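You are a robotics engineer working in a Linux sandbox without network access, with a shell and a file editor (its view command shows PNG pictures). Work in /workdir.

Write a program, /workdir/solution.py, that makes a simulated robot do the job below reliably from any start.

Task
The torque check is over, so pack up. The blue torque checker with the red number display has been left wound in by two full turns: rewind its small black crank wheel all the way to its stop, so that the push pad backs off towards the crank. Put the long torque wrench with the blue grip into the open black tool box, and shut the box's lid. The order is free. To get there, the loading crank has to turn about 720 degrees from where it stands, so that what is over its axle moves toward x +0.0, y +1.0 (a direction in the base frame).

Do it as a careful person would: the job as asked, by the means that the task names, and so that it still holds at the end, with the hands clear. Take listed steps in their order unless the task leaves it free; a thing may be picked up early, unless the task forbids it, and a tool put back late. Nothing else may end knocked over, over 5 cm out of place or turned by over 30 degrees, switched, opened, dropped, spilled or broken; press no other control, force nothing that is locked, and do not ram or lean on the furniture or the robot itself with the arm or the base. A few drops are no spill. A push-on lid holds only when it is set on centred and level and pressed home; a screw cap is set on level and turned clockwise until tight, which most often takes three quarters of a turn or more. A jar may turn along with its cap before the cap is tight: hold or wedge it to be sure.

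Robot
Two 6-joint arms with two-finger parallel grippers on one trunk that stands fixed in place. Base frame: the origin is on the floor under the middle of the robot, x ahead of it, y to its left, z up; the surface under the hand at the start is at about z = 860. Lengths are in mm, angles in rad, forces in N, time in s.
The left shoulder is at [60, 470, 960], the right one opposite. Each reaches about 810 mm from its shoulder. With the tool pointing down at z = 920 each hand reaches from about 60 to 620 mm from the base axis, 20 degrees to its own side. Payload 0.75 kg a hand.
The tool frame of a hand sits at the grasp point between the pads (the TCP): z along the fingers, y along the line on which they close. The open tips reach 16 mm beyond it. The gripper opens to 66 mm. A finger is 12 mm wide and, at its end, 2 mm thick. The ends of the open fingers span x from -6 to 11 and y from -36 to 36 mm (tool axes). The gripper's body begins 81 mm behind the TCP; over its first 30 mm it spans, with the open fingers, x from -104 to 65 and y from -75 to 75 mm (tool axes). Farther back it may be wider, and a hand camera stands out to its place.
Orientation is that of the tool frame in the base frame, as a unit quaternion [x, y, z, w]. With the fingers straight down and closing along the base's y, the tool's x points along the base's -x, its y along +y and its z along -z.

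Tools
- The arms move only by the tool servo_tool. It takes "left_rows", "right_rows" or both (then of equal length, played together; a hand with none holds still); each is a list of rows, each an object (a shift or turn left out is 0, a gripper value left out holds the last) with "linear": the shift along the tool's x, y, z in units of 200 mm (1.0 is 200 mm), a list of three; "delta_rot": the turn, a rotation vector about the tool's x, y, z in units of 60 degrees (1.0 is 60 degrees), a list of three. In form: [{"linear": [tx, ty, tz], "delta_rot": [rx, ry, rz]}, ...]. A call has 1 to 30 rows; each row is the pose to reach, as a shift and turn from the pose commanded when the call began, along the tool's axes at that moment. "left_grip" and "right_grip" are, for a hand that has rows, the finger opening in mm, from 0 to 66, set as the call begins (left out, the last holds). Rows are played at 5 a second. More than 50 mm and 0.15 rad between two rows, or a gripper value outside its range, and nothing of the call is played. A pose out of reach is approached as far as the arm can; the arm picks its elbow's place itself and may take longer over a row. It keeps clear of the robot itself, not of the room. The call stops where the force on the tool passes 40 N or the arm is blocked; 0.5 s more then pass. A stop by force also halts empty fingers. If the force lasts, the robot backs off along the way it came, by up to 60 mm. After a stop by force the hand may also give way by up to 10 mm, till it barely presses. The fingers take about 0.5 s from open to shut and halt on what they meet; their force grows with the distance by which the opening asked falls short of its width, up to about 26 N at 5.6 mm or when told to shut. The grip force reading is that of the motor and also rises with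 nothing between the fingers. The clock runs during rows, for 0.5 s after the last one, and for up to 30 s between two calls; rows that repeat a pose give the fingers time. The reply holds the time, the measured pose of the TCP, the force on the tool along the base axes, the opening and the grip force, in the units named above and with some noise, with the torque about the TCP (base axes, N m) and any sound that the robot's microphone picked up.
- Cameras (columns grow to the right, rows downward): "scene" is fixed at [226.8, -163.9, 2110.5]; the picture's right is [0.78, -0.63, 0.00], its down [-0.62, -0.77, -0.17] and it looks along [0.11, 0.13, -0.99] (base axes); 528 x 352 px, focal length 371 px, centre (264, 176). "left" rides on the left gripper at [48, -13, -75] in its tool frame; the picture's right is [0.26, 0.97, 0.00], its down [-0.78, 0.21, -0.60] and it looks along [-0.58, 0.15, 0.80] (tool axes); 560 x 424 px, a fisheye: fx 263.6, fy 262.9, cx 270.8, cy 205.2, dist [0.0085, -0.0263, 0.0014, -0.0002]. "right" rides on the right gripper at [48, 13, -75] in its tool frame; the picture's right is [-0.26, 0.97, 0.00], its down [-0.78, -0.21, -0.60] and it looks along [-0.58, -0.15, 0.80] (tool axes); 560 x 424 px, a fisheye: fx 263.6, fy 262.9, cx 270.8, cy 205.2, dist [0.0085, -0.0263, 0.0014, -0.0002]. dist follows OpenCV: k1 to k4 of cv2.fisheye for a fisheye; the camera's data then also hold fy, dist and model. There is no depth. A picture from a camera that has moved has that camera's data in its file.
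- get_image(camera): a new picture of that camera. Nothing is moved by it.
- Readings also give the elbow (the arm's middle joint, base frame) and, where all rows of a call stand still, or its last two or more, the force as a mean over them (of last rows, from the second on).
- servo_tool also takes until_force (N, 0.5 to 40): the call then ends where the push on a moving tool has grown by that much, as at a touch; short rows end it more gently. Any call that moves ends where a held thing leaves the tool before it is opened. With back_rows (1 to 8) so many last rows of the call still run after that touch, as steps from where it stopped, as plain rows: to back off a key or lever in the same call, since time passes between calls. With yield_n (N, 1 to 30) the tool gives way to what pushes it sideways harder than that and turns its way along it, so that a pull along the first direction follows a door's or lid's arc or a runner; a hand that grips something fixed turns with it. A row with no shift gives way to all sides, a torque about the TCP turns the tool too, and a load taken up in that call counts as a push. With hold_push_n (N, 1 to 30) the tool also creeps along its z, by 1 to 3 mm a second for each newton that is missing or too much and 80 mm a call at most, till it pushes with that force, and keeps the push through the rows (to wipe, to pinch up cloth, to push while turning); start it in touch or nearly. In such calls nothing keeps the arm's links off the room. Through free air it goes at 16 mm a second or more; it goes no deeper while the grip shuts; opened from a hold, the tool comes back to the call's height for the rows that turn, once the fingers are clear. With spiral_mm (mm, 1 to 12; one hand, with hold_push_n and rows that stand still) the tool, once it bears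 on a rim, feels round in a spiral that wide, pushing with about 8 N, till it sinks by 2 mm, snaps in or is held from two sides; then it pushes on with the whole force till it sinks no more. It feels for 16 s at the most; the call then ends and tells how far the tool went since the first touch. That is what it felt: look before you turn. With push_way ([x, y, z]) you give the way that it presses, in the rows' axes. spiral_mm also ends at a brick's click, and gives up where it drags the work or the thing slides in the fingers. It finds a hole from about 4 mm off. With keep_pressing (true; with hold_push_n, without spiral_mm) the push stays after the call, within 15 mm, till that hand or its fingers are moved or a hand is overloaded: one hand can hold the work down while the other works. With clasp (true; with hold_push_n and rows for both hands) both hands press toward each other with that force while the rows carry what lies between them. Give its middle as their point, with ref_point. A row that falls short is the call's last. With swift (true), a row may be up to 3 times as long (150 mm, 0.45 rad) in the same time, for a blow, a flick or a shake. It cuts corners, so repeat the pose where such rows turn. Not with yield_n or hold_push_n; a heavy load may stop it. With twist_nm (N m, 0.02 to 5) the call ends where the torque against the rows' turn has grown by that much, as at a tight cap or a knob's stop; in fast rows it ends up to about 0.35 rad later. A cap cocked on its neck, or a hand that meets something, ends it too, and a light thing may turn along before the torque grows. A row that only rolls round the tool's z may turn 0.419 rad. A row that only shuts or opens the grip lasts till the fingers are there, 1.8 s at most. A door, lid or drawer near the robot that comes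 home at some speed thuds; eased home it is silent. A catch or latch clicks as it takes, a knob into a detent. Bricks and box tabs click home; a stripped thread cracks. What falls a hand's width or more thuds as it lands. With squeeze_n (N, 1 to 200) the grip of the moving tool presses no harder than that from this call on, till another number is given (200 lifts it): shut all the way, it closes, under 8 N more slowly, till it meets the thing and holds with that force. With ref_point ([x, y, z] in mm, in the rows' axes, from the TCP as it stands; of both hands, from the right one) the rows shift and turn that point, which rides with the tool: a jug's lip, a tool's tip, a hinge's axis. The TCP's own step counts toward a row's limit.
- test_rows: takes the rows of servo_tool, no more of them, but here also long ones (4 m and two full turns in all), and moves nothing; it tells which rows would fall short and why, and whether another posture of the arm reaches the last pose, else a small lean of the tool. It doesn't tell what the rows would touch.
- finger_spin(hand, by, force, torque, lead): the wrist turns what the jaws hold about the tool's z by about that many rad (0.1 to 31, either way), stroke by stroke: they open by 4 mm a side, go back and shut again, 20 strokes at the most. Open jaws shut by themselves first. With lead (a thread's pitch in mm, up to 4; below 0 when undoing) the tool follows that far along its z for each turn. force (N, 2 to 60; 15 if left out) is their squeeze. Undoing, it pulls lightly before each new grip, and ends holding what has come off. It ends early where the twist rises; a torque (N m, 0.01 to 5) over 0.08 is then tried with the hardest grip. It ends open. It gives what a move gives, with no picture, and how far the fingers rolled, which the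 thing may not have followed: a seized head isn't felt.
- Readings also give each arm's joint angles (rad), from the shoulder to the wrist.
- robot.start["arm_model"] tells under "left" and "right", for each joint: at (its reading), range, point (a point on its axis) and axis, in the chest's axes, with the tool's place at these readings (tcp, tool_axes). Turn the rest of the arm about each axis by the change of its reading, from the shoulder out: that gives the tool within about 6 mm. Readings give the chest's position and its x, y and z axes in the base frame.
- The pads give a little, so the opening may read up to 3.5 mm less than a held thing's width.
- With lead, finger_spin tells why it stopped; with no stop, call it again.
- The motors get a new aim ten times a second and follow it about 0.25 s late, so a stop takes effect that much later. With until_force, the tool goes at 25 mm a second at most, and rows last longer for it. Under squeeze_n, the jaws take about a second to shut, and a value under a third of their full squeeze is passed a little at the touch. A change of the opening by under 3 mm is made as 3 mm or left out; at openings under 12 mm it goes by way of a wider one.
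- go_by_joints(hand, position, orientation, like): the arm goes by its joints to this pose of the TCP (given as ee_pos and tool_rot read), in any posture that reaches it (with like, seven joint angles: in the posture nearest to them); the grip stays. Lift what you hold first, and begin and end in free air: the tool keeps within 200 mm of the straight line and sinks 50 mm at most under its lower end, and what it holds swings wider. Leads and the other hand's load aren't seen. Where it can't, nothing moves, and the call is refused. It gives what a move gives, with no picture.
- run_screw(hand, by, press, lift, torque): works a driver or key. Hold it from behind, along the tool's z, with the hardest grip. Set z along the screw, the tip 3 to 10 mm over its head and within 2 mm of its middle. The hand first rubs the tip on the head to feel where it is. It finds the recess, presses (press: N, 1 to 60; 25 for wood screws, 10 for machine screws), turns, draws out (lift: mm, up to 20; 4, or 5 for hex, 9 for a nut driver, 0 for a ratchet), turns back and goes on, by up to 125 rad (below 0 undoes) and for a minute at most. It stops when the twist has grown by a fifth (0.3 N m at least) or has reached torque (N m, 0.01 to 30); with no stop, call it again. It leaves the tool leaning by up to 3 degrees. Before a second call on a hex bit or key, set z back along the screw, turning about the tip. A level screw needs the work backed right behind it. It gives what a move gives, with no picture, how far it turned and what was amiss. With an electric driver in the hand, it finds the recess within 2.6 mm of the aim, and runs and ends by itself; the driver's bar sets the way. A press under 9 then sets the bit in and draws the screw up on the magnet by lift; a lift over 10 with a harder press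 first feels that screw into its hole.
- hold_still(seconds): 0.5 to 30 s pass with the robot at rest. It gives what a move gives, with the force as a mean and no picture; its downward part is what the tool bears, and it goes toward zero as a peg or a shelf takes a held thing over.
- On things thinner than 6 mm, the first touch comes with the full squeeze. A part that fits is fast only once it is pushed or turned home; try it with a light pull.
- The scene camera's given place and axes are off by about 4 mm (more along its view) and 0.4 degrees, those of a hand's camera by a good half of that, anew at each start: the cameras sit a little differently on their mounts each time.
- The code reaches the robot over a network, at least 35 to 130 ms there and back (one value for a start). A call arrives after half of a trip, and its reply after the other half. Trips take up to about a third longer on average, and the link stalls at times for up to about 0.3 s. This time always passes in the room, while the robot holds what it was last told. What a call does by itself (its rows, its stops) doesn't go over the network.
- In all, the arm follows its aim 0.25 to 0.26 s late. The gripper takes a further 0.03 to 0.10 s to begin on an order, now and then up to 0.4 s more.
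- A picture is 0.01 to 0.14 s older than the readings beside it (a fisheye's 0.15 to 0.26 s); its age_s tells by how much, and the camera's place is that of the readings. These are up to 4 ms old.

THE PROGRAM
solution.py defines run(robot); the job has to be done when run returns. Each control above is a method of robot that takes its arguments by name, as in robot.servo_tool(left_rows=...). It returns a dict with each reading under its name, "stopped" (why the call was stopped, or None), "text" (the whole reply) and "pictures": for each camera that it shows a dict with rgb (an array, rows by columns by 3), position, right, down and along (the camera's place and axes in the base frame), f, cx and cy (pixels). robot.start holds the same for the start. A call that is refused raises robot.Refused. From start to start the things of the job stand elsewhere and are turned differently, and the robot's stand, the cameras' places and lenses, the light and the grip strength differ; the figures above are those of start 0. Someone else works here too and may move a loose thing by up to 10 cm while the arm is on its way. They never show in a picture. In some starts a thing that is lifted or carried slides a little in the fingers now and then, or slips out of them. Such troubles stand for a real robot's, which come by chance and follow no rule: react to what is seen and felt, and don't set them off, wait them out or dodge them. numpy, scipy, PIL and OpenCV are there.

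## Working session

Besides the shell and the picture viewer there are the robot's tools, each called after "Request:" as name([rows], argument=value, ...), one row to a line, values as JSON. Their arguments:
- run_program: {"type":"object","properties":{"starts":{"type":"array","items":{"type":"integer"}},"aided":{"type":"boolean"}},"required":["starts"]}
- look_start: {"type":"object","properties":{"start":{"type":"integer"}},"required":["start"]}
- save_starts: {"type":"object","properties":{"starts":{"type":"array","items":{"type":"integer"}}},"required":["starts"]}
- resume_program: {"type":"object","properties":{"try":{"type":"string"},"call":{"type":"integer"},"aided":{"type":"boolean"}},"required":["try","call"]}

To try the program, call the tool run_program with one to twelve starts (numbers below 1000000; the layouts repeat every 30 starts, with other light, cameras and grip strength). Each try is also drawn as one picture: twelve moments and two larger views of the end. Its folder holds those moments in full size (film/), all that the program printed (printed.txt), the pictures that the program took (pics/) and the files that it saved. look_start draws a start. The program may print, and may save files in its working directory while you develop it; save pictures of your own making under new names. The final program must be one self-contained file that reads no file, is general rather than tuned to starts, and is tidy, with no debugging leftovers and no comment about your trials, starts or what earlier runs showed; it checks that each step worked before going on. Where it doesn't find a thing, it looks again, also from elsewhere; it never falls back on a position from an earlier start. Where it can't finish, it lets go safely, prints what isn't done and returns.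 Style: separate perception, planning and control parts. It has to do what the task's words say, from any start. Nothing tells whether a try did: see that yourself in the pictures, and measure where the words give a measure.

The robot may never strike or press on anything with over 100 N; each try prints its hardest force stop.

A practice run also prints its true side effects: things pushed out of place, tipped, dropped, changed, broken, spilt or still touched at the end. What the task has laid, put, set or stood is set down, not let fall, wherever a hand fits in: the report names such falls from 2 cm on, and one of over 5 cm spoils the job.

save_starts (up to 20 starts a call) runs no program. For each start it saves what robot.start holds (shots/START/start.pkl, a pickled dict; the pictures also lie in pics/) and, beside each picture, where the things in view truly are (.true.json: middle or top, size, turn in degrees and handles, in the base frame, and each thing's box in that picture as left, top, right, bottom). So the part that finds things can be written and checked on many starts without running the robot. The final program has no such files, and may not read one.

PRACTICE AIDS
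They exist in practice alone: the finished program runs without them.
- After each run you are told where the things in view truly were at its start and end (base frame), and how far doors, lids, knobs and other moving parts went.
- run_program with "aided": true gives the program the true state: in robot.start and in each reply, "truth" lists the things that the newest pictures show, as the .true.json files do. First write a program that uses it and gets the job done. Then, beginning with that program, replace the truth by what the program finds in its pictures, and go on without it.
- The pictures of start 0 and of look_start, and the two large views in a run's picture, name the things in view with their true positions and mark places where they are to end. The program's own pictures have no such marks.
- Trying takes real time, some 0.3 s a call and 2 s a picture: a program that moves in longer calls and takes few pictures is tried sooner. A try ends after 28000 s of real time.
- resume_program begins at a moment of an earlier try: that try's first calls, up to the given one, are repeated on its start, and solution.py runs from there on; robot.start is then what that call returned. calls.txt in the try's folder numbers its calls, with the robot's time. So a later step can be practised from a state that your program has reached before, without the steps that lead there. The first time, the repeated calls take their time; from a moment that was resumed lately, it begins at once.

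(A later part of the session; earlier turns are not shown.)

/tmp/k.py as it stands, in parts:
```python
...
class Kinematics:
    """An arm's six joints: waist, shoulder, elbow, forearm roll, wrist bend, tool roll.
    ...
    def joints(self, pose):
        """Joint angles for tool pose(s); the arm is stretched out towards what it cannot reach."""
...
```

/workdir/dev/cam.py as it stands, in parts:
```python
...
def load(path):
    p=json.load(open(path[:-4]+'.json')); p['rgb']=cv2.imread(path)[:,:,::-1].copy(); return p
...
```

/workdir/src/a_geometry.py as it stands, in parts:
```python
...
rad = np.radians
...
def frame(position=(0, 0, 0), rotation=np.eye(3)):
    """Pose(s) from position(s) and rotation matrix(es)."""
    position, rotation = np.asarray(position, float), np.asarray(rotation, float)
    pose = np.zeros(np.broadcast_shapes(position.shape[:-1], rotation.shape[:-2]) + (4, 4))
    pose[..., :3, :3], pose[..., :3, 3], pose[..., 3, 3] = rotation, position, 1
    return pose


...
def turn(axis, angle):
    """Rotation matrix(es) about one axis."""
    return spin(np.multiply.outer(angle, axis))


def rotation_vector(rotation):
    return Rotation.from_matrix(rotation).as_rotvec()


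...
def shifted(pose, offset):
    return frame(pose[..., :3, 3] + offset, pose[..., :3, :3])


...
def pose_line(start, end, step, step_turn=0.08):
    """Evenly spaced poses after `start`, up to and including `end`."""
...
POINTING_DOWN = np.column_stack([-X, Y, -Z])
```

Request:
run_program(starts=[1,7], aided=true)

```text
start 1: the program ran to its end; ended at 75 s after 58 calls; force stops 0; side effects: none; picture: runs/005_start1/film.png
truly, at the start (base frame, mm): loading crank middle [508.0, 420.0, 919.0], turned to 720.0 degrees (shut 0.0, open 1080.0); torque wrench middle [424.0, -356.0, 873.0], turned 167.0 degrees; tool box middle [421.0, -66.0, 921.0], turned -74.0 degrees; tool box lid middle [589.0, -18.0, 1077.0], turned to 105.0 degrees (shut 0.0, open 105.0); tool battery middle [550.0, -466.0, 892.0], turned -90.0 degrees; torque checker push pad middle [624.0, 420.0, 919.0], slid to -0.0 (shut 0.0, open 26.0); red rag middle [453.0, -701.0, 861.0], its own corners [[324.0, -638.0, 861.0], [386.0, -825.0, 862.0], [575.0, -763.0, 861.0], [513.0, -576.0, 861.0]], 100% lying open
truly, at the end (base frame, mm): loading crank middle [508.0, 420.0, 919.0], turned to 720.0 degrees (shut 0.0, open 1080.0); torque wrench middle [424.0, -356.0, 873.0], turned 167.0 degrees; tool box middle [421.0, -66.0, 921.0], turned -74.0 degrees; tool box lid middle [589.0, -18.0, 1077.0], turned to 105.0 degrees (shut 0.0, open 105.0); tool battery middle [550.0, -466.0, 892.0], turned -90.0 degrees; torque checker push pad middle [624.0, 420.0, 919.0], slid to -0.0 (shut 0.0, open 26.0); red rag middle [453.0, -701.0, 861.0], its own corners [[324.0, -638.0, 861.0], [386.0, -825.0, 862.0], [575.0, -763.0, 861.0], [513.0, -576.0, 861.0]],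 100% lying open; thirty-five millimetre stainless bolt drawer middle [851.0, -446.0, 1130.0], slid to 0.0 (shut 0.0, open 126.0); sixteen millimetre black bolt drawer middle [851.0, -446.0, 1050.0], slid to 0.0 (shut 0.0, open 126.0); forty millimetre stainless bolt drawer middle [851.0, -550.0, 1130.0], slid to 0.0 (shut 0.0, open 126.0); twenty millimetre black bolt drawer middle [851.0, -550.0, 1050.0], slid to 0.0 (shut 0.0, open 126.0); sixteen millimetre stainless bolt drawer middle [851.0, -446.0, 1210.0], slid to 0.0 (shut 0.0, open 126.0); twenty millimetre stainless bolt drawer middle [851.0, -550.0, 1210.0], slid to 0.0 (shut 0.0, open 126.0); thirty-five millimetre black bolt drawer middle [851.0, -446.0, 970.0], slid to 0.0 (shut 0.0, open 126.0); forty millimetre black bolt drawer middle [851.0, -550.0, 970.0], slid to 0.0 (shut 0.0, open 126.0); thirty millimetre stainless bolt drawer middle [851.0, -342.0, 1130.0], slid to 0.0 (shut 0.0, open 126.0)
truly, parts that move: loading crank turns from 0 (shut) to 1080 (open) degrees: 720 at the start, 720 to 720 on the way, 720 at the end; tool box lid turns from 0 (shut) to 105 (open) degrees: 105 at the start, 105 to 105 on the way, 105 at the end; torque checker push pad slides from 0 (shut) to 26 (open) mm: -0 at the start, -0 to -0 on the way, -0 at the end; thirty-five millimetre stainless bolt drawer slides from 0 (shut) to 126 (open) mm: 0 at the start, 0 to 0 on the way, 0 at the end; sixteen millimetre black bolt drawer slides from 0 (shut) to 126 (open) mm: 0 at the start, 0 to 0 on the way, 0 at the end; forty millimetre stainless bolt drawer slides from 0 (shut) to 126 (open) mm: 0 at the start, 0 to 0 on the way, 0 at the end; sixteen millimetre stainless bolt drawer slides from 0 (shut) to 126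 (open) mm: 0 at the start, 0 to 0 on the way, 0 at the end; twenty millimetre black bolt drawer slides from 0 (shut) to 126 (open) mm: 0 at the start, 0 to 0 on the way, 0 at the end
12 -1.84 -3.33] rot [0.28 0.91 0.08] F [12.9, -2.9, 1.5] open 65.9 q [-0.391, -0.255, 0.0, 1.981, 0.63, 1.529, -0.857]
right t 55.6 pos [ 381.5 -519.1 1069.6] err [-2.51 -0.09 -4.47] rot [0.77 1.04 0.19] F [-3.3, 0.6, -5.4] open 65.9 q [-0.408, -0.265, 0.0, 1.894, 0.44, 1.335, -0.297]
right t 56.4 pos [ 387.7 -533.1 1084.2] err [-3.71 -0.55 -2.49] rot [0.02 0.53 0.57] F [-6.4, 2.8, -5.9] open 65.9 q [-0.456, -0.265, 0.0, 1.859, 0.468, 1.333, -0.243]
right t 57.7 pos [ 360.9 -553.2 1015.3] err [ 3.15 -1.92  8.04] rot [-0.1  -1.12 -0.14] F [1.5, 0.7, 2.5] open 65.9 q [-0.552, -0.086, 0.0, 1.894, 0.452, 1.485, -0.436]
right t 58.5 pos [ 374.9 -550.9 1011.3] err [-4.6  -1.44  2.52] rot [-0.03  0.45 -0.4 ] F [-11.1, 5.6, -2.2] open 65.9 q [-0.538, -0.04, 0.0, 1.866, 0.48, 1.477, -0.452]
right t 62.0 pos [ 378.5 -488.7 1036.7] err [  0.44  -2.06 -11.07] rot [ 0.67  1.69 -0.72] F [2.6, -0.7, -8.1] open 65.9 q [-0.311, -0.11, 0.0, 1.833, 0.412, 1.501, -0.848]
right t 62.8 pos [ 366.3 -479.6 1030.4] err [ 1.31 -0.8   3.95] rot [-0.17 -1.31 -0.54] F [-0.2, -0.4, 3.8] open 65.9 q [-0.283, -0.113, 0.0, 1.855, 0.391, 1.532, -0.881]
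right t 64.5 pos [ 380.2 -592.6 1062.5] err [ 0.75  1.21 -8.8 ] rot [1.67 1.7  0.15] F [4.5, -3.1, -3.6] open 65.9 q [-0.497, -0.216, 0.0, 1.836, 0.236, 1.288, -0.922]
right t 65.3 pos [ 386.5 -583.7 1071.7] err [-3.81 -1.28  0.47] rot [ 0.08 -0.27 -0.01] F [-10.4, 4.5, -7.2] open 65.9 q [-0.476, -0.213, 0.0, 1.805, 0.253, 1.309, -0.874]
right t 67.3 pos [ 396.6 -458.3 1064. ] err [ 1.47 -5.2  -6.09] rot [-0.11  0.85  0.18] F [12.5, -6.0, 3.1] open 65.9 q [-0.361, -0.22, 0.0, 1.965, 0.735, 1.326, -0.332]
right t 68.2 pos [ 392.2 -435.9 1055.8] err [ 1.05 -2.89 -4.35] rot [ 0.1   0.77 -0.03] F [12.8, -4.9, 3.6] open 65.9 q [-0.307, -0.23, 0.0, 2.011, 0.763, 1.299, -0.291]
right t 70.2 pos [ 373.1 -572.1 1106.4] err [ -1.02   0.18 -10.6 ] rot [ 1.34  1.77 -0.02] F [2.3, -1.4, -5.6] open 65.9 q [-0.438, -0.323, 0.0, 1.805, 0.211, 1.316, -0.583]
right t 71.0 pos [ 379.8 -569.2 1125.5] err [-0.91 -1.62 -5.53] rot [0.03 0.77 0.17] F [-3.1, 2.2, -8.5] open 65.9 q [-0.445, -0.325, 0.0, 1.756, 0.25, 1.328, -0.546]
right t 74.1 pos [ 428.  -486.  1130.1] err [-3.04 -1.14 -0.17] rot [-0.35  0.32  0.06] F [-11.8, 2.6, -6.9] open 65.9 q [-0.337, -0.199, 0.0, 1.689, 0.574, 1.361, -0.26]
right t 75.0 pos [ 431.8 -488.6 1101.5] err [-2.1  -0.06  5.75] rot [ 0.1  -0.72 -0.14] F [-0.4, -1.7, 6.9] open 65.9 q [-0.333, -0.169, 0.0, 1.744, 0.571, 1.319, -0.272]

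start 7: the program ran to its end; ended at 71 s after 58 calls; force stops 0; side effects: none; picture: runs/005_start7/film.png
truly, at the start (base frame, mm): loading crank middle [508.0, 420.0, 919.0], turned to 720.0 degrees (shut 0.0, open 1080.0); torque wrench middle [465.0, -382.0, 873.0], turned 166.0 degrees; tool box middle [395.0, -60.0, 921.0], turned -97.0 degrees; tool box lid middle [568.0, -81.0, 1077.0], turned to 105.0 degrees (shut 0.0, open 105.0); tool battery middle [550.0, -490.0, 892.0], turned -90.0 degrees; torque checker push pad middle [624.0, 420.0, 919.0], slid to -0.0 (shut 0.0, open 26.0); red rag middle [453.0, -701.0, 861.0], its own corners [[324.0, -638.0, 861.0], [386.0, -825.0, 862.0], [575.0, -763.0, 861.0], [513.0, -576.0, 861.0]], 100% lying open
truly, at the end (base frame, mm): loading crank middle [508.0, 420.0, 919.0], turned to 720.0 degrees (shut 0.0, open 1080.0); torque wrench middle [465.0, -382.0, 873.0], turned 166.0 degrees; tool box middle [395.0, -60.0, 921.0], turned -97.0 degrees; tool box lid middle [568.0, -81.0, 1077.0], turned to 105.0 degrees (shut 0.0, open 105.0); tool battery middle [550.0, -490.0, 892.0], turned -90.0 degrees; torque checker push pad middle [624.0, 420.0, 919.0], slid to -0.0 (shut 0.0, open 26.0); red rag middle [453.0, -701.0, 861.0], its own corners [[324.0, -638.0, 861.0], [386.0, -825.0, 862.0], [575.0, -763.0, 861.0], [513.0, -576.0, 861.0]], 100% lying open; thirty-five millimetre stainless bolt drawer middle [851.0, -446.0, 1130.0], slid to 0.0 (shut 0.0, open 126.0); sixteen millimetre black bolt drawer middle [851.0, -446.0, 1050.0], slid to 0.0 (shut 0.0, open 126.0); forty millimetre stainless bolt drawer middle [851.0, -550.0, 1130.0], slid to 0.0 (shut 0.0, open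 126.0); twenty millimetre black bolt drawer middle [851.0, -550.0, 1050.0], slid to 0.0 (shut 0.0, open 126.0); sixteen millimetre stainless bolt drawer middle [851.0, -446.0, 1210.0], slid to 0.0 (shut 0.0, open 126.0); twenty millimetre stainless bolt drawer middle [851.0, -550.0, 1210.0], slid to 0.0 (shut 0.0, open 126.0); thirty-five millimetre black bolt drawer middle [851.0, -446.0, 970.0], slid to 0.0 (shut 0.0, open 126.0); thirty millimetre stainless bolt drawer middle [851.0, -342.0, 1130.0], slid to 0.0 (shut 0.0, open 126.0); forty millimetre black bolt drawer middle [851.0, -550.0, 970.0], slid to 0.0 (shut 0.0, open 126.0)
truly, parts that move: loading crank turns from 0 (shut) to 1080 (open) degrees: 720 at the start, 720 to 720 on the way, 720 at the end; tool box lid turns from 0 (shut) to 105 (open) degrees: 105 at the start, 105 to 105 on the way, 105 at the end; torque checker push pad slides from 0 (shut) to 26 (open) mm: -0 at the start, -0 to -0 on the way, -0 at the end; thirty-five millimetre stainless bolt drawer slides from 0 (shut) to 126 (open) mm: 0 at the start, 0 to 0 on the way, 0 at the end; sixteen millimetre black bolt drawer slides from 0 (shut) to 126 (open) mm: 0 at the start, 0 to 0 on the way, 0 at the end; forty millimetre stainless bolt drawer slides from 0 (shut) to 126 (open) mm: 0 at the start, 0 to 0 on the way, 0 at the end; sixteen millimetre stainless bolt drawer slides from 0 (shut) to 126 (open) mm: 0 at the start, 0 to 0 on the way, 0 at the end; twenty millimetre black bolt drawer slides from 0 (shut) to 126 (open) mm: 0 at the start, 0 to 0 on the way, 0 at the end
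.24 -0.42 -3.33] rot [0.03 0.93 0.19] F [12.9, -4.2, 4.4] open 65.9 q [-0.382, -0.255, 0.0, 1.979, 0.625, 1.525, -0.852]
right t 52.7 pos [ 379.8 -519.8 1069.4] err [-4.21 -0.79 -4.68] rot [0.82 0.53 0.34] F [-6.9, -0.1, -7.1] open 65.9 q [-0.415, -0.274, 0.0, 1.904, 0.445, 1.33, -0.309]
right t 53.5 pos [ 388.5 -531.3 1086.1] err [-2.91  1.26 -0.6 ] rot [-0.05  0.18  0.62] F [-10.8, 6.9, -7.8] open 65.9 q [-0.45, -0.271, 0.0, 1.857, 0.469, 1.33, -0.239]
right t 54.6 pos [ 360.3 -549.5 1013.1] err [2.54 1.81 5.87] rot [-0.45 -1.08 -0.14] F [2.1, 0.5, 4.5] open 65.9 q [-0.541, -0.093, 0.0, 1.908, 0.449, 1.471, -0.431]
right t 55.4 pos [ 375.4 -547.9 1009.1] err [-4.1   1.58  0.36] rot [ 0.21  0.34 -0.06] F [-12.4, 5.4, -3.8] open 65.9 q [-0.531, -0.042, 0.0, 1.874, 0.483, 1.468, -0.456]
right t 58.8 pos [ 378.3 -488.4 1037. ] err [  0.22  -1.78 -10.75] rot [ 0.77  1.7  -0.6 ] F [0.2, -0.8, -9.2] open 65.9 q [-0.311, -0.11, 0.0, 1.833, 0.412, 1.503, -0.848]
right t 59.7 pos [ 366.3 -479.3 1030.5] err [ 1.29 -0.53  4.08] rot [-0.08 -1.15 -0.62] F [2.0, -0.3, 5.3] open 65.9 q [-0.283, -0.112, 0.0, 1.855, 0.393, 1.536, -0.88]
right t 61.2 pos [ 379.1 -591.5 1060.6] err [ -0.37   2.3  -10.72] rot [1.54 1.57 0.34] F [3.2, -1.4, -4.6] open 65.9 q [-0.494, -0.223, 0.0, 1.848, 0.236, 1.279, -0.927]
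right t 62.0 pos [ 387.  -582.6 1070.2] err [-3.33 -0.19 -1.04] rot [-0.18 -0.09 -0.05] F [-11.2, 5.0, -8.1] open 65.9 q [-0.468, -0.213, 0.0, 1.808, 0.246, 1.307, -0.867]
right t 63.9 pos [ 397.4 -458.3 1065.1] err [ 2.3  -5.19 -4.97] rot [0.09 0.89 0.37] F [13.4, -6.7, 4.4] open 65.9 q [-0.361, -0.216, 0.0, 1.958, 0.737, 1.333, -0.332]
right t 64.8 pos [ 393.1 -436.1 1055.4] err [ 1.99 -3.09 -4.73] rot [-0.02  1.    0.04] F [13.9, -6.3, 5.7] open 65.9 q [-0.305, -0.223, 0.0, 2.004, 0.757, 1.302, -0.286]
right t 66.8 pos [ 374.4 -570.7 1107.9] err [ 0.26  1.55 -9.14] rot [ 1.7   1.8  -0.07] F [1.1, 0.0, -6.6] open 65.9 q [-0.435, -0.321, 0.0, 1.798, 0.215, 1.323, -0.576]
right t 67.5 pos [ 380.3 -568.5 1124.5] err [-0.43 -0.94 -6.57] rot [0.41 1.01 0.5 ] F [-1.1, 1.7, -8.9] open 65.9 q [-0.445, -0.321, 0.0, 1.756, 0.257, 1.333, -0.553]
right t 70.5 pos [ 425.7 -486.4 1130.6] err [-5.35 -1.56  0.34] rot [-0.27  0.28  0.2 ] F [-11.3, 2.8, -8.7] open 65.9 q [-0.34, -0.206, 0.0, 1.693, 0.578, 1.365, -0.264]
right t 71.2 pos [ 432.1 -489.3 1102.5] err [-1.8  -0.78  6.77] rot [-0.04 -0.75 -0.05] F [0.0, -2.1, 7.1] open 65.9 q [-0.335, -0.168, 0.0, 1.738, 0.567, 1.323, -0.271]
```

```bash
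cd /workdir; python3 - <<'E'
import sys,pickle; sys.path.insert(0,'/tmp')
from k import *
np.set_printoptions(precision=1,suppress=True,linewidth=200)
try:
    import matplotlib; print('mpl ok')
except Exception as e: print(e)
for run in('005_start1','005_start7'):
  model,out=pickle.load(open(f'runs/{run}/fr.pkl','rb'))
  for side in out:
    K=Kinematics(model[side],np.array([0,0,960.]))
    qc=np.array([K.joints(l[0]) for l in out[side]]); qm=np.array([K.joints(l[2]) for l in out[side]])
    e=(qm-qc)[1:]*1000; d=(qc[1:]-qm[:-1])*1000
    print(run,side)
    for j in range(6):
        p=d[:,j]>30; n=d[:,j]<-30
        print('  j',j,'pos: %.1f +- %.1f'%(e[p,j].mean(),e[p,j].std()),'neg: %.1f +- %.1f'%(e[n,j].mean(),e[n,j].std()))
    if run=='005_start1' and side=='left':
        for a,b in list(zip(d,e))[:14]: print(a,b)
E
```

```text
No module named 'matplotlib'
005_start1 left
  j 0 pos: -1.5 +- 4.0 neg: 8.1 +- 3.6
  j 1 pos: -8.4 +- 4.6 neg: 23.3 +- 4.6
  j 2 pos: -11.1 +- 5.3 neg: 6.8 +- 5.9
  j 3 pos: -9.1 +- 3.7 neg: 4.1 +- 2.8
  j 4 pos: 2.3 +- 3.2 neg: 11.6 +- 4.0
  j 5 pos: -3.7 +- 4.9 neg: 6.6 +- 3.7
[ 495.4   49.3  101.4 -748.1 -424.5  852.7] [ -0.9  -5.8 -11.7   6.6   9.4  -7. ]
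[ 13.7  33.3  17.   45.6  28.5 -52.7] [ 0.2 -6.4 -6.7 -6.8  1.3  8.4]
[  53.   -92.   208.2   50.   -14.3 -245.9] [  0.9  20.6 -13.8  -8.4  11.9   5.7]
[-25.  -29.9 -42.8 -36.7   8.5  12. ] [ 6.3 15.2 12.8  0.1 -0.2 -4.7]
[ -54.8   99.1  124.1  527.9 -108.6   74.2] [  8.5 -14.5   0.4 -12.9   5.6   6.5]
[ 14.1   1.1 -44.2  39.5  -2.6 -29.3] [  5.5  -0.   20.5 -11.9   0.9  13. ]
[ -66.8  165.1    4.3 -388.6  -61.1 -253.1] [  9.5  -6.9 -10.3   3.3  12.1   5.8]
[  1.8 -12.5  -2.7  43.6 -44.8   8.9] [ 0.1 13.8  3.  -9.8 12.6  2.2]
[ -0.1 -13.8  -3.    9.8 -12.6  -2.2] [ 0.7 12.5  2.6 -7.9  8.6  0.8]
[-132.5  -10.1  -33.8 -110.   176.6 -226.1] [12.5 11.6  4.3  5.6  2.1 10.5]
[-32.2 -53.6 -10.3  30.  -34.5 -64.3] [ 9.9 23.1  9.3 -4.9  5.7  6.9]
[ 105.8 -171.4 -212.2  174.4 -262.3  537.5] [ -5.   28.4   3.9   0.7  10.5 -10.8]
[-31.   24.7 -20.1 -48.1   5.   62.1] [ 2.1 -4.4  7.2  4.3 -2.6 -6.1]
[ 44.8 178.  131.8 -50.3 148.  213.3] [ -2.9  -7.1 -15.8  -0.5   2.6  -3.1]
005_start1 right
  j 0 pos: -8.2 +- 3.1 neg: -3.2 +- 2.9
  j 1 pos: -10.8 +- 3.2 neg: 22.6 +- 3.4
  j 2 pos: -7.8 +- 6.9 neg: 10.2 +- 4.4
  j 3 pos: -3.5 +- 2.1 neg: 9.0 +- 3.0
  j 4 pos: -3.2 +- 5.9 neg: 8.2 +- 4.3
  j 5 pos: -9.1 +- 4.1 neg: -0.3 +- 3.3
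005_start7 left
  j 0 pos: 0.3 +- 4.8 neg: 7.0 +- 1.9
  j 1 pos: -10.2 +- 4.4 neg: 23.6 +- 5.0
  j 2 pos: -10.7 +- 5.4 neg: 12.5 +- 5.4
  j 3 pos: -10.1 +- 4.1 neg: 3.3 +- 2.7
  j 4 pos: -4.4 +- 3.7 neg: 10.0 +- 3.2
  j 5 pos: -0.2 +- 5.6 neg: 10.6 +- 5.6
005_start7 right
  j 0 pos: -6.5 +- 2.8 neg: 2.5 +- 5.1
  j 1 pos: -11.8 +- 2.5 neg: 20.2 +- 4.8
  j 2 pos: -7.7 +- 4.5 neg: 10.8 +- 4.7
  j 3 pos: -2.2 +- 2.9 neg: 8.4 +- 4.3
  j 4 pos: -5.2 +- 2.0 neg: 8.8 +- 4.1
  j 5 pos: -8.3 +- 6.1 neg: 1.6 +- 6.1
```

```bash
cd /workdir; cat > src/arm.py <<'E'
class Arm:
    """Drives one arm. The soft joints trail their command, so each command leads by that lag."""
    LAG = np.array([0.004, 0.016, 0.010, 0.006, 0.006, 0.005])
    ROWS_PER_CALL = 30

    def __init__(self, robot, side):
        self.robot, self.side = robot, side
        self.kin = Kinematics(robot.start["arm_model"][side], np.array(robot.start["chest position"]))
        self.reading = robot.start
        self.commanded = self.pose
        self.sense = np.zeros(6)
        self.bias = np.array([0, -0.006, 0, 0, 0, 0])

    @property
    def pose(self):
        rotation = Rotation.from_quat(self.reading[self.side + "_tool_rot"]).as_matrix()
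        return frame(self.reading[self.side + "_ee_pos"], rotation)

    @property
    def joints(self):
        return self.kin.joints(self.pose)

    @property
    def opening(self):
        return self.reading[self.side + "_opening"]

    @property
    def force(self):
        return np.array(self.reading[self.side + "_force"])

    def _play(self, commands, **options):
        """Sends commanded poses as rows. Returns False if the robot stopped the move."""
        for first in range(0, len(commands), self.ROWS_PER_CALL):
            part = commands[first:first + self.ROWS_PER_CALL]
            rows = [{"linear": (step[:3, 3] / 200).tolist(),
                     "delta_rot": (rotation_vector(step[:3, :3]) / rad(60)).tolist()}
                    for step in np.linalg.inv(self.commanded) @ np.array(part)]
            self.reading = self.robot.servo_tool(**{self.side + "_rows": rows}, **options)
            self.commanded = part[-1]
            if self.reading["stopped"]:
                self.commanded, self.sense = self.pose, np.zeros(6)
                return False
        return True

    def follow(self, poses, **options):
        """Takes the tool through the poses, one row each. Returns False if the robot stopped it."""
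        before, commands = self.joints, [self.commanded]
        for q in self.kin.joints(np.array(poses)):
            self.sense = np.clip(self.sense + (q - before) / 0.004, -1, 1)
            before = q
            command = self.kin.pose(q + self.LAG * self.sense + self.bias)
            commands += list(pose_line(commands[-1], command, 45, 0.14))
        return self._play(commands[1:], **options)

    def move(self, goal, step=20, **options):
        return self.follow(pose_line(self.pose, goal, step), **options)

    def settle(self, goal, step=20, within=2.0):
        """Moves straight to a goal in free air and corrects what the joints fall short."""
        for _ in range(3):
            if not self.move(goal, step):
                return False
            self.bias = np.clip(self.bias + 0.7 * (self.kin.joints(goal) - self.joints), -0.04, 0.04)
            if np.linalg.norm(self.pose[:3, 3] - goal[:3, 3]) < within:
                break
        return True

    def grip(self, opening, squeeze=200, rows=3):
        self._play([self.commanded] * rows, **{self.side + "_grip": opening, "squeeze_n": squeeze})
E
cat > dev/dbg.py <<'E'
import pickle
np.set_printoptions(precision=1,suppress=True,linewidth=220)
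_LOG=open('log.txt','w')
def log(*a): print(*a,file=_LOG,flush=True)
def truth(rep):
    t=rep['truth']
    if isinstance(t,dict): t=t.get('things',t)
    return {x['name']:x for x in t}
def extra(rep):
    return [l for l in rep['text'].split('\n') if not l.startswith(('left','right','chest','time_s'))]
E
cat src/a_geometry.py src/kin.py src/arm.py dev/dbg.py > solution.py; cat >> solution.py <<'E'
def run(robot):
    L=Arm(robot,'left'); th=truth(robot.start)
    piv=np.array(th['loading crank']['pivot']); C=piv+[-43,0,0]
    lean=rad(35); R=turn(X,-lean)@turn(Y,-rad(10))@POINTING_DOWN
    ed=turn(X,-lean)@-Z
    def at(a,d): return frame(C+35*np.array([0,np.sin(a),np.cos(a)])+ed*(d-16),R)
    def rep(tag):
        t=truth(L.reading); c=t['loading crank']; ang=rad(720-c['now']); P=C+35*np.array([0,np.sin(ang),np.cos(ang)])
        rel=(P-L.pose[:3,3]); 
        log(tag,'t',L.reading['time_s'],'true %.1f'%(720-c['now']),'d %.1f lat %.1f x %.1f'%(16-rel@ed,rel@R[:,1],rel[0]),'open',L.opening,'gf',L.reading['left_grasp_force'],'F',L.force,'lag',L.pose[:3,3]-L.commanded[:3,3],'pad',t.get('torque checker push pad',{}).get('now'),extra(L.reading))
        return ang
    L.settle(at(0,-110),35); robot.get_image(camera='left')
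    L.settle(at(0,-50)); robot.get_image(camera='left')
    L.grip(30)
    sq=8 if piv[1]<400 else 16
    stations=[(0,130,10,22),(130,240,6,14),(240,360,26,14)]
    a=0
    for k in range(2):
        for a0,a1,d0,d1 in stations:
            a0+=360*k; a1+=360*k
            L.grip(22); L.settle(at(a,d0),8,1.5); rep('open'); L.grip(0,sq); a=rep('shut')
            if k==0: robot.get_image(camera='left')
            n=4
            for i in range(n):
                f=(i+np.arange(1,5)/4)/n
                ok=L.follow([at(rad(a0+(a1-a0)*x),d0+(d1-d0)*x) for x in f])
                a=rep('  cmd %.0f d %.1f'%(a0+(a1-a0)*f[-1],d0+(d1-d0)*f[-1]))
                if not ok: return
    P=at(rad(720),14)
    for s in (5,10,15,20):
        L.move(shifted(P,R[:,1]*s),3); rep('push %d'%s)
    robot.get_image(camera='left')
    L.move(L.pose); rep('relax')
    L.grip(40); rep('opened'); L.settle(at(0,-50)); robot.get_image(camera='left'); rep('away'); robot.get_image(camera='scene')
E
```

```text
(no output)
```

Request:
run_program(starts=[0,1], aided=true)

```text
start 0: the program ran to its end; ended at 82 s after 65 calls; force stops 0; side effects: none; picture: runs/006_start0/film.png
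truly, at the start (base frame, mm): loading crank middle [458.0, 370.0, 919.0], turned to 720.0 degrees (shut 0.0, open 1080.0); torque wrench middle [414.0, -419.0, 873.0], turned 0.0 degrees; tool box middle [447.0, -216.0, 921.0], turned -18.0 degrees; tool box lid middle [502.0, -50.0, 1077.0], turned to 105.0 degrees (shut 0.0, open 105.0); tool battery middle [500.0, -559.0, 892.0], turned -90.0 degrees; torque checker push pad middle [574.0, 370.0, 919.0], slid to -0.0 (shut 0.0, open 26.0); red rag middle [403.0, -751.0, 861.0], its own corners [[274.0, -688.0, 861.0], [336.0, -875.0, 862.0], [525.0, -813.0, 861.0], [463.0, -626.0, 861.0]], 100% lying open
truly, at the end (base frame, mm): loading crank middle [458.0, 370.0, 919.0], turned to 0.0 degrees (shut 0.0, open 1080.0); torque wrench middle [414.0, -419.0, 873.0], turned 0.0 degrees; tool box middle [447.0, -216.0, 921.0], turned -18.0 degrees; tool box lid middle [502.0, -50.0, 1077.0], turned to 105.0 degrees (shut 0.0, open 105.0); torque checker screw nut middle [519.0, 370.0, 919.0], slid to 0.0 (shut -1.0, open 37.0); torque checker push pad middle [550.0, 370.0, 919.0], slid to -0.0 (shut 0.0, open 26.0); tool battery middle [500.0, -559.0, 892.0], turned -90.0 degrees; red rag middle [403.0, -751.0, 861.0], its own corners [[274.0, -688.0, 861.0], [336.0, -875.0, 862.0], [525.0, -813.0, 861.0], [463.0, -626.0, 861.0]], 100% lying open
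truly, parts that move: loading crank turns from 0 (shut) to 1080 (open) degrees: 720 at the start, -0 to 720 on the way, 0 at the end; tool box lid turns from 0 (shut) to 105 (open) degrees: 105 at the start, 105 to 105 on the way, 105 at the end; torque checker push pad slides from 0 (shut) to 26 (open) mm: -0 at the start, -0 to -0 on the way, -0 at the end; battery charger power switch turns from 0 (shut) to 90 (open) degrees: 0 at the start, 0 to 0 on the way, 0 at the end; torque checker screw nut slides from -1 (shut) to 37 (open) mm: 0 at the start, 0 to 0 on the way, 0 at the end

start 1: the program ran to its end; ended at 97 s after 70 calls; force stops 0; side effects: none; picture: runs/006_start1/film.png
truly, at the start (base frame, mm): loading crank middle [508.0, 420.0, 919.0], turned to 720.0 degrees (shut 0.0, open 1080.0); torque wrench middle [424.0, -356.0, 873.0], turned 167.0 degrees; tool box middle [421.0, -66.0, 921.0], turned -74.0 degrees; tool box lid middle [589.0, -18.0, 1077.0], turned to 105.0 degrees (shut 0.0, open 105.0); tool battery middle [550.0, -466.0, 892.0], turned -90.0 degrees; torque checker push pad middle [624.0, 420.0, 919.0], slid to -0.0 (shut 0.0, open 26.0); red rag middle [453.0, -701.0, 861.0], its own corners [[324.0, -638.0, 861.0], [386.0, -825.0, 862.0], [575.0, -763.0, 861.0], [513.0, -576.0, 861.0]], 100% lying open
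truly, at the end (base frame, mm): loading crank middle [508.0, 420.0, 919.0], turned to 0.0 degrees (shut 0.0, open 1080.0); torque wrench middle [424.0, -356.0, 873.0], turned 167.0 degrees; tool box middle [421.0, -66.0, 921.0], turned -74.0 degrees; tool box lid middle [589.0, -18.0, 1077.0], turned to 105.0 degrees (shut 0.0, open 105.0); torque checker screw nut middle [569.0, 420.0, 919.0], slid to 0.0 (shut -1.0, open 37.0); torque checker push pad middle [600.0, 420.0, 919.0], slid to -0.0 (shut 0.0, open 26.0); tool battery middle [550.0, -466.0, 892.0], turned -90.0 degrees; red rag middle [453.0, -701.0, 861.0], its own corners [[324.0, -638.0, 861.0], [386.0, -825.0, 862.0], [575.0, -763.0, 861.0], [513.0, -576.0, 861.0]], 100% lying open
truly, parts that move: loading crank turns from 0 (shut) to 1080 (open) degrees: 720 at the start, -0 to 720 on the way, 0 at the end; tool box lid turns from 0 (shut) to 105 (open) degrees: 105 at the start, 105 to 105 on the way, 105 at the end; torque checker push pad slides from 0 (shut) to 26 (open) mm: -0 at the start, -0 to -0 on the way, -0 at the end; battery charger power switch turns from 0 (shut) to 90 (open) degrees: 0 at the start, 0 to 0 on the way, 0 at the end; torque checker screw nut slides from -1 (shut) to 37 (open) mm: 0 at the start, 0 to 0 on the way, 0 at the end
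```

```bash
cd /workdir; cut -c1-170 runs/006_start0/log.txt; echo; cut -c1-170 runs/006_start1/log.txt | sed -n '1,19p;37,50p'
```

```text
open t 8.6 true 0.0 d 10.4 lat -0.8 x -0.3 open 22.0 gf 0.0 F [2.2 1.7 6.2] lag [1.6 2.3 5.3] pad -0.0 []
shut t 10.2 true 0.0 d 12.0 lat -0.7 x 0.1 open 15.8 gf 7.1 F [-2.8  1.7  5.3] lag [1.2 1.3 4.1] pad -0.0 []
  cmd 32 d 13.0 t 11.6 true 21.7 d 10.6 lat -0.7 x 0.5 open 15.6 gf 6.3 F [-0.4 -3.9 11.7] lag [ 2.7 -4.3 10.2] pad -0.0 []
  cmd 65 d 16.0 t 13.5 true 62.8 d 16.8 lat -0.4 x -1.4 open 13.6 gf 7.7 F [ 1.2 -1.8  8.6] lag [ 2.5 -1.4  5.7] pad -0.0 []
  cmd 98 d 19.0 t 15.3 true 91.1 d 20.4 lat -0.0 x -1.2 open 12.8 gf 6.7 F [ 2.2  0.6 10.3] lag [ 2.8 -0.4  8.1] pad -0.0 []
  cmd 130 d 22.0 t 17.2 true 122.2 d 25.1 lat 0.2 x -0.9 open 11.9 gf 9.4 F [-0.5  3.8  9.7] lag [3.4 2.8 6.8] pad -0.0 []
open t 20.9 true 122.3 d 6.2 lat -0.9 x 0.4 open 21.8 gf 0.1 F [ -1.   -2.  -11.4] lag [ -4.   -0.9 -12.2] pad -0.0 []
shut t 22.5 true 122.1 d 5.4 lat -0.3 x 0.2 open 16.0 gf 7.5 F [ 2.3 -0.3 -2.1] lag [ -3.8  -0.8 -11.1] pad -0.0 []
  cmd 158 d 8.0 t 23.9 true 150.9 d 9.1 lat 0.1 x -0.1 open 15.8 gf 7.7 F [-1.2  6.5  7.2] lag [2.2 5.4 4.7] pad -0.0 []
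  cmd 185 d 10.0 t 25.3 true 175.0 d 11.8 lat 0.2 x -0.2 open 15.6 gf 7.0 F [1.1 7.7 5.7] lag [2.5 7.2 2.5] pad -0.0 []
  cmd 212 d 12.0 t 27.2 true 204.7 d 15.9 lat 0.2 x -0.1 open 14.2 gf 7.2 F [  7.1   1.7 -10.3] lag [ -3.7   3.9 -16.2] pad -0.0 []
  cmd 240 d 14.0 t 28.6 true 232.4 d 16.5 lat -0.0 x 1.0 open 13.6 gf 7.3 F [  2.5   0.1 -11.6] lag [ -4.4   3.6 -18.7] pad -0.0 []
open t 31.9 true 234.8 d 27.4 lat -0.9 x -0.2 open 21.5 gf 0.0 F [1.8 1.  6.8] lag [3.2 1.  4.7] pad -0.0 []
shut t 33.8 true 233.6 d 28.5 lat 0.1 x 0.7 open 11.0 gf 13.0 F [-0.2  2.4  5.7] lag [ 2.3 -0.   3.7] pad -0.0 []
  cmd 270 d 23.0 t 35.3 true 263.4 d 24.7 lat -0.3 x 1.6 open 11.8 gf 9.6 F [  2.1   0.1 -16. ] lag [ -4.3   1.1 -17.6] pad -0.0 []
  cmd 300 d 20.0 t 36.6 true 294.7 d 21.1 lat -0.6 x 1.4 open 12.5 gf 9.1 F [  2.2  -4.5 -15.3] lag [ -4.4  -3.  -16.2] pad -0.0 []
  cmd 330 d 17.0 t 38.5 true 325.5 d 17.8 lat -0.8 x 1.2 open 13.2 gf 8.8 F [  1.4  -5.  -13.3] lag [ -3.7  -3.7 -14.5] pad -0.0 []
  cmd 360 d 14.0 t 39.9 true 353.5 d 16.4 lat -0.8 x 1.8 open 13.6 gf 9.7 F [  2.2  -7.7 -14.2] lag [ -3.9  -6.4 -14.4] pad -0.0 []
open t 43.5 true 354.2 d 9.4 lat 1.7 x -1.4 open 21.6 gf 0.0 F [11.   1.1 -1.2] lag [ 0.9  1.4 -5.9] pad -0.0 []
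shut t 45.3 true 352.6 d 8.7 lat -0.3 x -1.2 open 15.6 gf 7.6 F [ 7.1  0.1 -0.5] lag [ 0.7  2.5 -6.6] pad -0.0 []
  cmd 392 d 13.0 t 46.7 true 377.1 d 8.6 lat -0.9 x -0.3 open 15.8 gf 7.1 F [ 3.1 -3.3 12. ] lag [ 4.7 -4.7 12.5] pad -0.0 []
  cmd 425 d 16.0 t 48.2 true 422.2 d 15.5 lat -0.3 x -0.1 open 14.6 gf 7.0 F [1.8 0.9 8.6] lag [ 2.8 -0.6  7.4] pad -0.0 []
  cmd 458 d 19.0 t 49.6 true 450.7 d 20.2 lat -0.2 x 0.3 open 12.8 gf 6.4 F [ 2.2  1.2 10.1] lag [2.9 0.1 8.5] pad -0.0 []
  cmd 490 d 22.0 t 51.0 true 481.8 d 25.2 lat 0.2 x 0.4 open 11.9 gf 6.8 F [1.5 4.1 9.3] lag [3.7 3.1 7. ] pad -0.0 []
open t 54.5 true 482.0 d 5.4 lat 0.2 x 0.7 open 21.8 gf 0.0 F [ 0.2 -0.2 -8.6] lag [ -5.7  -1.7 -11.1] pad -0.0 []
shut t 56.1 true 481.7 d 4.7 lat -0.3 x -0.2 open 15.8 gf 8.1 F [ 4.5  2.6 -1.4] lag [ -4.8  -0.8 -10.6] pad -0.0 []
  cmd 518 d 8.0 t 57.5 true 512.1 d 8.5 lat -0.0 x -0.6 open 15.8 gf 7.8 F [1.2 3.8 9.9] lag [3.  4.4 6.3] pad -0.0 []
  cmd 545 d 10.0 t 59.0 true 535.0 d 11.5 lat 0.2 x -0.6 open 15.7 gf 7.5 F [2.1 6.4 7.4] lag [3.2 6.5 4.2] pad -0.0 []
  cmd 572 d 12.0 t 60.5 true 563.7 d 15.2 lat -0.0 x -0.4 open 14.8 gf 4.6 F [ 0.   1.9 -9.4] lag [ -6.1   4.2 -16.8] pad -0.0 []
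  cmd 600 d 14.0 t 61.9 true 589.1 d 16.1 lat -0.0 x 0.7 open 13.6 gf 8.2 F [  2.3   1.8 -12.1] lag [ -4.1   4.2 -18.4] pad -0.0 []
open t 64.6 true 591.6 d 26.8 lat -1.6 x -0.2 open 21.5 gf 0.0 F [3.3 0.1 7.3] lag [3.  0.9 5.1] pad -0.0 []
shut t 66.5 true 590.3 d 27.7 lat -0.1 x 0.2 open 11.2 gf 12.4 F [ 1.1 -0.5  5.6] lag [ 2.6 -0.4  4.6] pad -0.0 []
  cmd 630 d 23.0 t 67.9 true 620.8 d 23.8 lat -0.2 x 1.3 open 12.0 gf 9.5 F [  3.7  -1.  -16.8] lag [ -4.2   1.6 -18. ] pad -0.0 []
  cmd 660 d 20.0 t 69.3 true 652.9 d 20.4 lat -0.6 x 1.2 open 12.7 gf 9.3 F [  2.2  -4.8 -14.9] lag [ -4.5  -3.3 -16.1] pad -0.0 []
  cmd 690 d 17.0 t 70.7 true 682.1 d 17.4 lat -0.6 x 1.1 open 13.4 gf 8.8 F [  1.6  -4.6 -13.2] lag [ -3.8  -5.4 -14.9] pad -0.0 []
  cmd 720 d 14.0 t 72.0 true 713.6 d 16.4 lat -0.8 x 1.5 open 13.6 gf 9.7 F [  1.6  -7.  -13.9] lag [ -3.9  -6.5 -14. ] pad -0.0 []
push 5 t 73.2 true 719.6 d 16.6 lat -0.9 x 1.3 open 13.6 gf 8.6 F [11.9 -8.  -5.1] lag [-1.3 -7.3 -7.5] pad -0.0 []
push 10 t 74.5 true 720.0 d 16.8 lat -1.0 x 1.3 open 13.4 gf 9.3 F [12.4 -9.4  3.8] lag [ -0.2 -10.7   0.6] pad -0.0 []
push 15 t 76.1 true 720.0 d 16.8 lat -1.2 x 1.3 open 13.6 gf 8.6 F [  1.9 -14.6  11. ] lag [  0.6 -15.3  11.9] pad -0.0 []
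push 20 t 78.1 true 720.0 d 16.8 lat -1.3 x 1.3 open 13.7 gf 9.1 F [  4.4 -16.1  15. ] lag [  0.7 -19.3  14.6] pad -0.0 []
relax t 79.0 true 720.0 d 17.0 lat -0.8 x 1.3 open 13.4 gf 8.7 F [ 4.8 -1.   9.4] lag [ 1.7 -3.   6.4] pad -0.0 []
opened t 80.8 true 720.0 d 17.0 lat -0.7 x 1.3 open 40.6 gf 0.1 F [ 0.6 -0.6  0.5] lag [ 1.7 -3.1  6.5] pad -0.0 []
away t 82.2 true 720.0 d -50.0 lat -1.4 x 0.4 open 40.6 gf 0.0 F [ 0.8 -0.4 -9.9] lag [ -0.9  -0.7 -11.9] pad -0.0 []

open t 9.8 true 0.0 d 10.3 lat 0.4 x 1.1 open 21.8 gf 0.1 F [2.5 1.5 6.5] lag [-0.3  2.4  4.8] pad -0.0 []
shut t 11.5 true 0.4 d 12.0 lat 0.5 x 1.1 open 15.2 gf 16.7 F [3.8 1.2 6.9] lag [-0.3  1.5  3.5] pad -0.0 []
  cmd 32 d 13.0 t 13.6 true 18.4 d 14.2 lat 0.4 x 0.6 open 14.0 gf 15.7 F [-12.1  -7.8   2.9] lag [ -2.9 -10.1   3.6] pad -0.0 []
  cmd 65 d 16.0 t 15.5 true 57.4 d 18.2 lat 0.6 x 0.2 open 12.9 gf 15.7 F [-0.6 -1.6 11.3] lag [-0.2 -4.8  7.4] pad -0.0 []
  cmd 98 d 19.0 t 17.5 true 90.3 d 22.6 lat 0.6 x 0.1 open 12.1 gf 16.0 F [ 1.9  1.  10.6] lag [ 0.3 -2.3  6.7] pad -0.0 []
  cmd 130 d 22.0 t 19.4 true 121.2 d 26.5 lat 0.9 x -0.1 open 11.3 gf 16.0 F [-7.1  2.7  9.1] lag [0.9 2.3 6.1] pad -0.0 []
open t 24.8 true 121.3 d 7.0 lat 0.8 x 0.2 open 22.2 gf 0.1 F [15.5  1.5 -5.2] lag [  2.7   0.  -11.4] pad -0.0 []
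shut t 26.4 true 121.3 d 6.7 lat 1.2 x 0.7 open 16.0 gf 16.9 F [17.7  2.7 -0.5] lag [  2.2  -0.1 -10.9] pad -0.0 []
  cmd 158 d 8.0 t 28.0 true 142.7 d 9.1 lat 1.3 x 0.5 open 16.0 gf 15.7 F [-0.1  7.6  9.8] lag [2.4 8.7 6.3] pad -0.0 []
  cmd 185 d 10.0 t 29.4 true 172.3 d 13.0 lat 1.0 x 1.1 open 15.2 gf 13.2 F [8.5 7.1 0. ] lag [ 1.4  7.4 -3. ] pad -0.0 []
  cmd 212 d 12.0 t 31.4 true 196.2 d 15.1 lat 0.9 x 1.3 open 13.3 gf 14.4 F [ 10.9   6.  -14.9] lag [ -3.7   8.  -20. ] pad -0.0 []
  cmd 240 d 14.0 t 33.4 true 228.9 d 16.4 lat 0.8 x 1.7 open 12.9 gf 16.6 F [  6.3   1.  -11.4] lag [ -4.    3.2 -22.9] pad -0.0 []
open t 37.4 true 231.9 d 24.9 lat -0.0 x -0.8 open 21.8 gf 0.2 F [-9.9 -1.5  1.9] lag [-0.8 -0.   3. ] pad -0.0 []
shut t 39.2 true 230.7 d 26.0 lat 0.6 x -0.4 open 11.3 gf 14.2 F [-9.  -1.7  1.4] lag [-1.2 -0.7  1.9] pad -0.0 []
  cmd 270 d 23.0 t 40.8 true 254.0 d 25.2 lat 0.3 x 1.4 open 11.3 gf 14.5 F [  4.7  -1.6 -18.4] lag [ -3.5   0.3 -21.7] pad -0.0 []
  cmd 300 d 20.0 t 42.2 true 284.9 d 21.5 lat 0.4 x 1.6 open 12.1 gf 17.0 F [  5.7  -6.1 -15.5] lag [ -3.8  -7.6 -19.9] pad -0.0 []
  cmd 330 d 17.0 t 44.1 true 316.3 d 17.5 lat 0.3 x 1.5 open 12.9 gf 16.5 F [  3.5  -9.2 -11.6] lag [ -3.2 -10.2 -15.5] pad -0.0 []
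  cmd 360 d 14.0 t 46.1 true 346.1 d 15.0 lat 0.3 x 1.5 open 13.7 gf 17.0 F [ 2.  -8.8 -6.3] lag [ -2.9 -12.2 -10.2] pad -0.0 []
open t 50.9 true 346.3 d 9.3 lat 0.5 x -0.8 open 22.6 gf 0.2 F [10.8  3.1 -4.1] lag [  0.2   1.3 -11.8] pad -0.0 []
push 5 t 84.4 true 706.9 d 14.5 lat 0.4 x 1.2 open 13.7 gf 16.5 F [12.2 -6.6  0.9] lag [ -2.8 -15.2  -8.4] pad -0.0 []
push 10 t 86.2 true 718.5 d 15.3 lat 0.2 x 0.1 open 13.7 gf 16.2 F [-18.7 -11.7   7.2] lag [ -1.1 -12.7   8.5] pad -0.0 []
push 15 t 88.0 true 720.0 d 15.4 lat 0.2 x 0.2 open 13.7 gf 16.0 F [-2.3 -9.7 17.3] lag [  1.3 -15.4  13.6] pad -0.0 []
push 20 t 90.1 true 720.0 d 15.4 lat 0.0 x 0.2 open 13.7 gf 16.3 F [ -5.7 -13.3  18.9] lag [  1.4 -19.4  16.3] pad -0.0 []
relax t 91.1 true 720.0 d 15.6 lat 0.4 x 0.2 open 13.7 gf 16.3 F [ 1.  -2.3  9.8] lag [ 1.3 -2.6  6.2] pad -0.0 []
opened t 93.4 true 720.0 d 15.5 lat 0.7 x 0.4 open 39.8 gf 0.1 F [-3.6 -1.3 -1.1] lag [ 1.1 -2.8  6.4] pad -0.0 []
away t 96.5 true 720.0 d -52.7 lat 0.6 x -0.8 open 39.8 gf 0.1 F [-9.9 -1.4 -5.4] lag [-0.4  0.7 -5.5] pad -0.0 []
```

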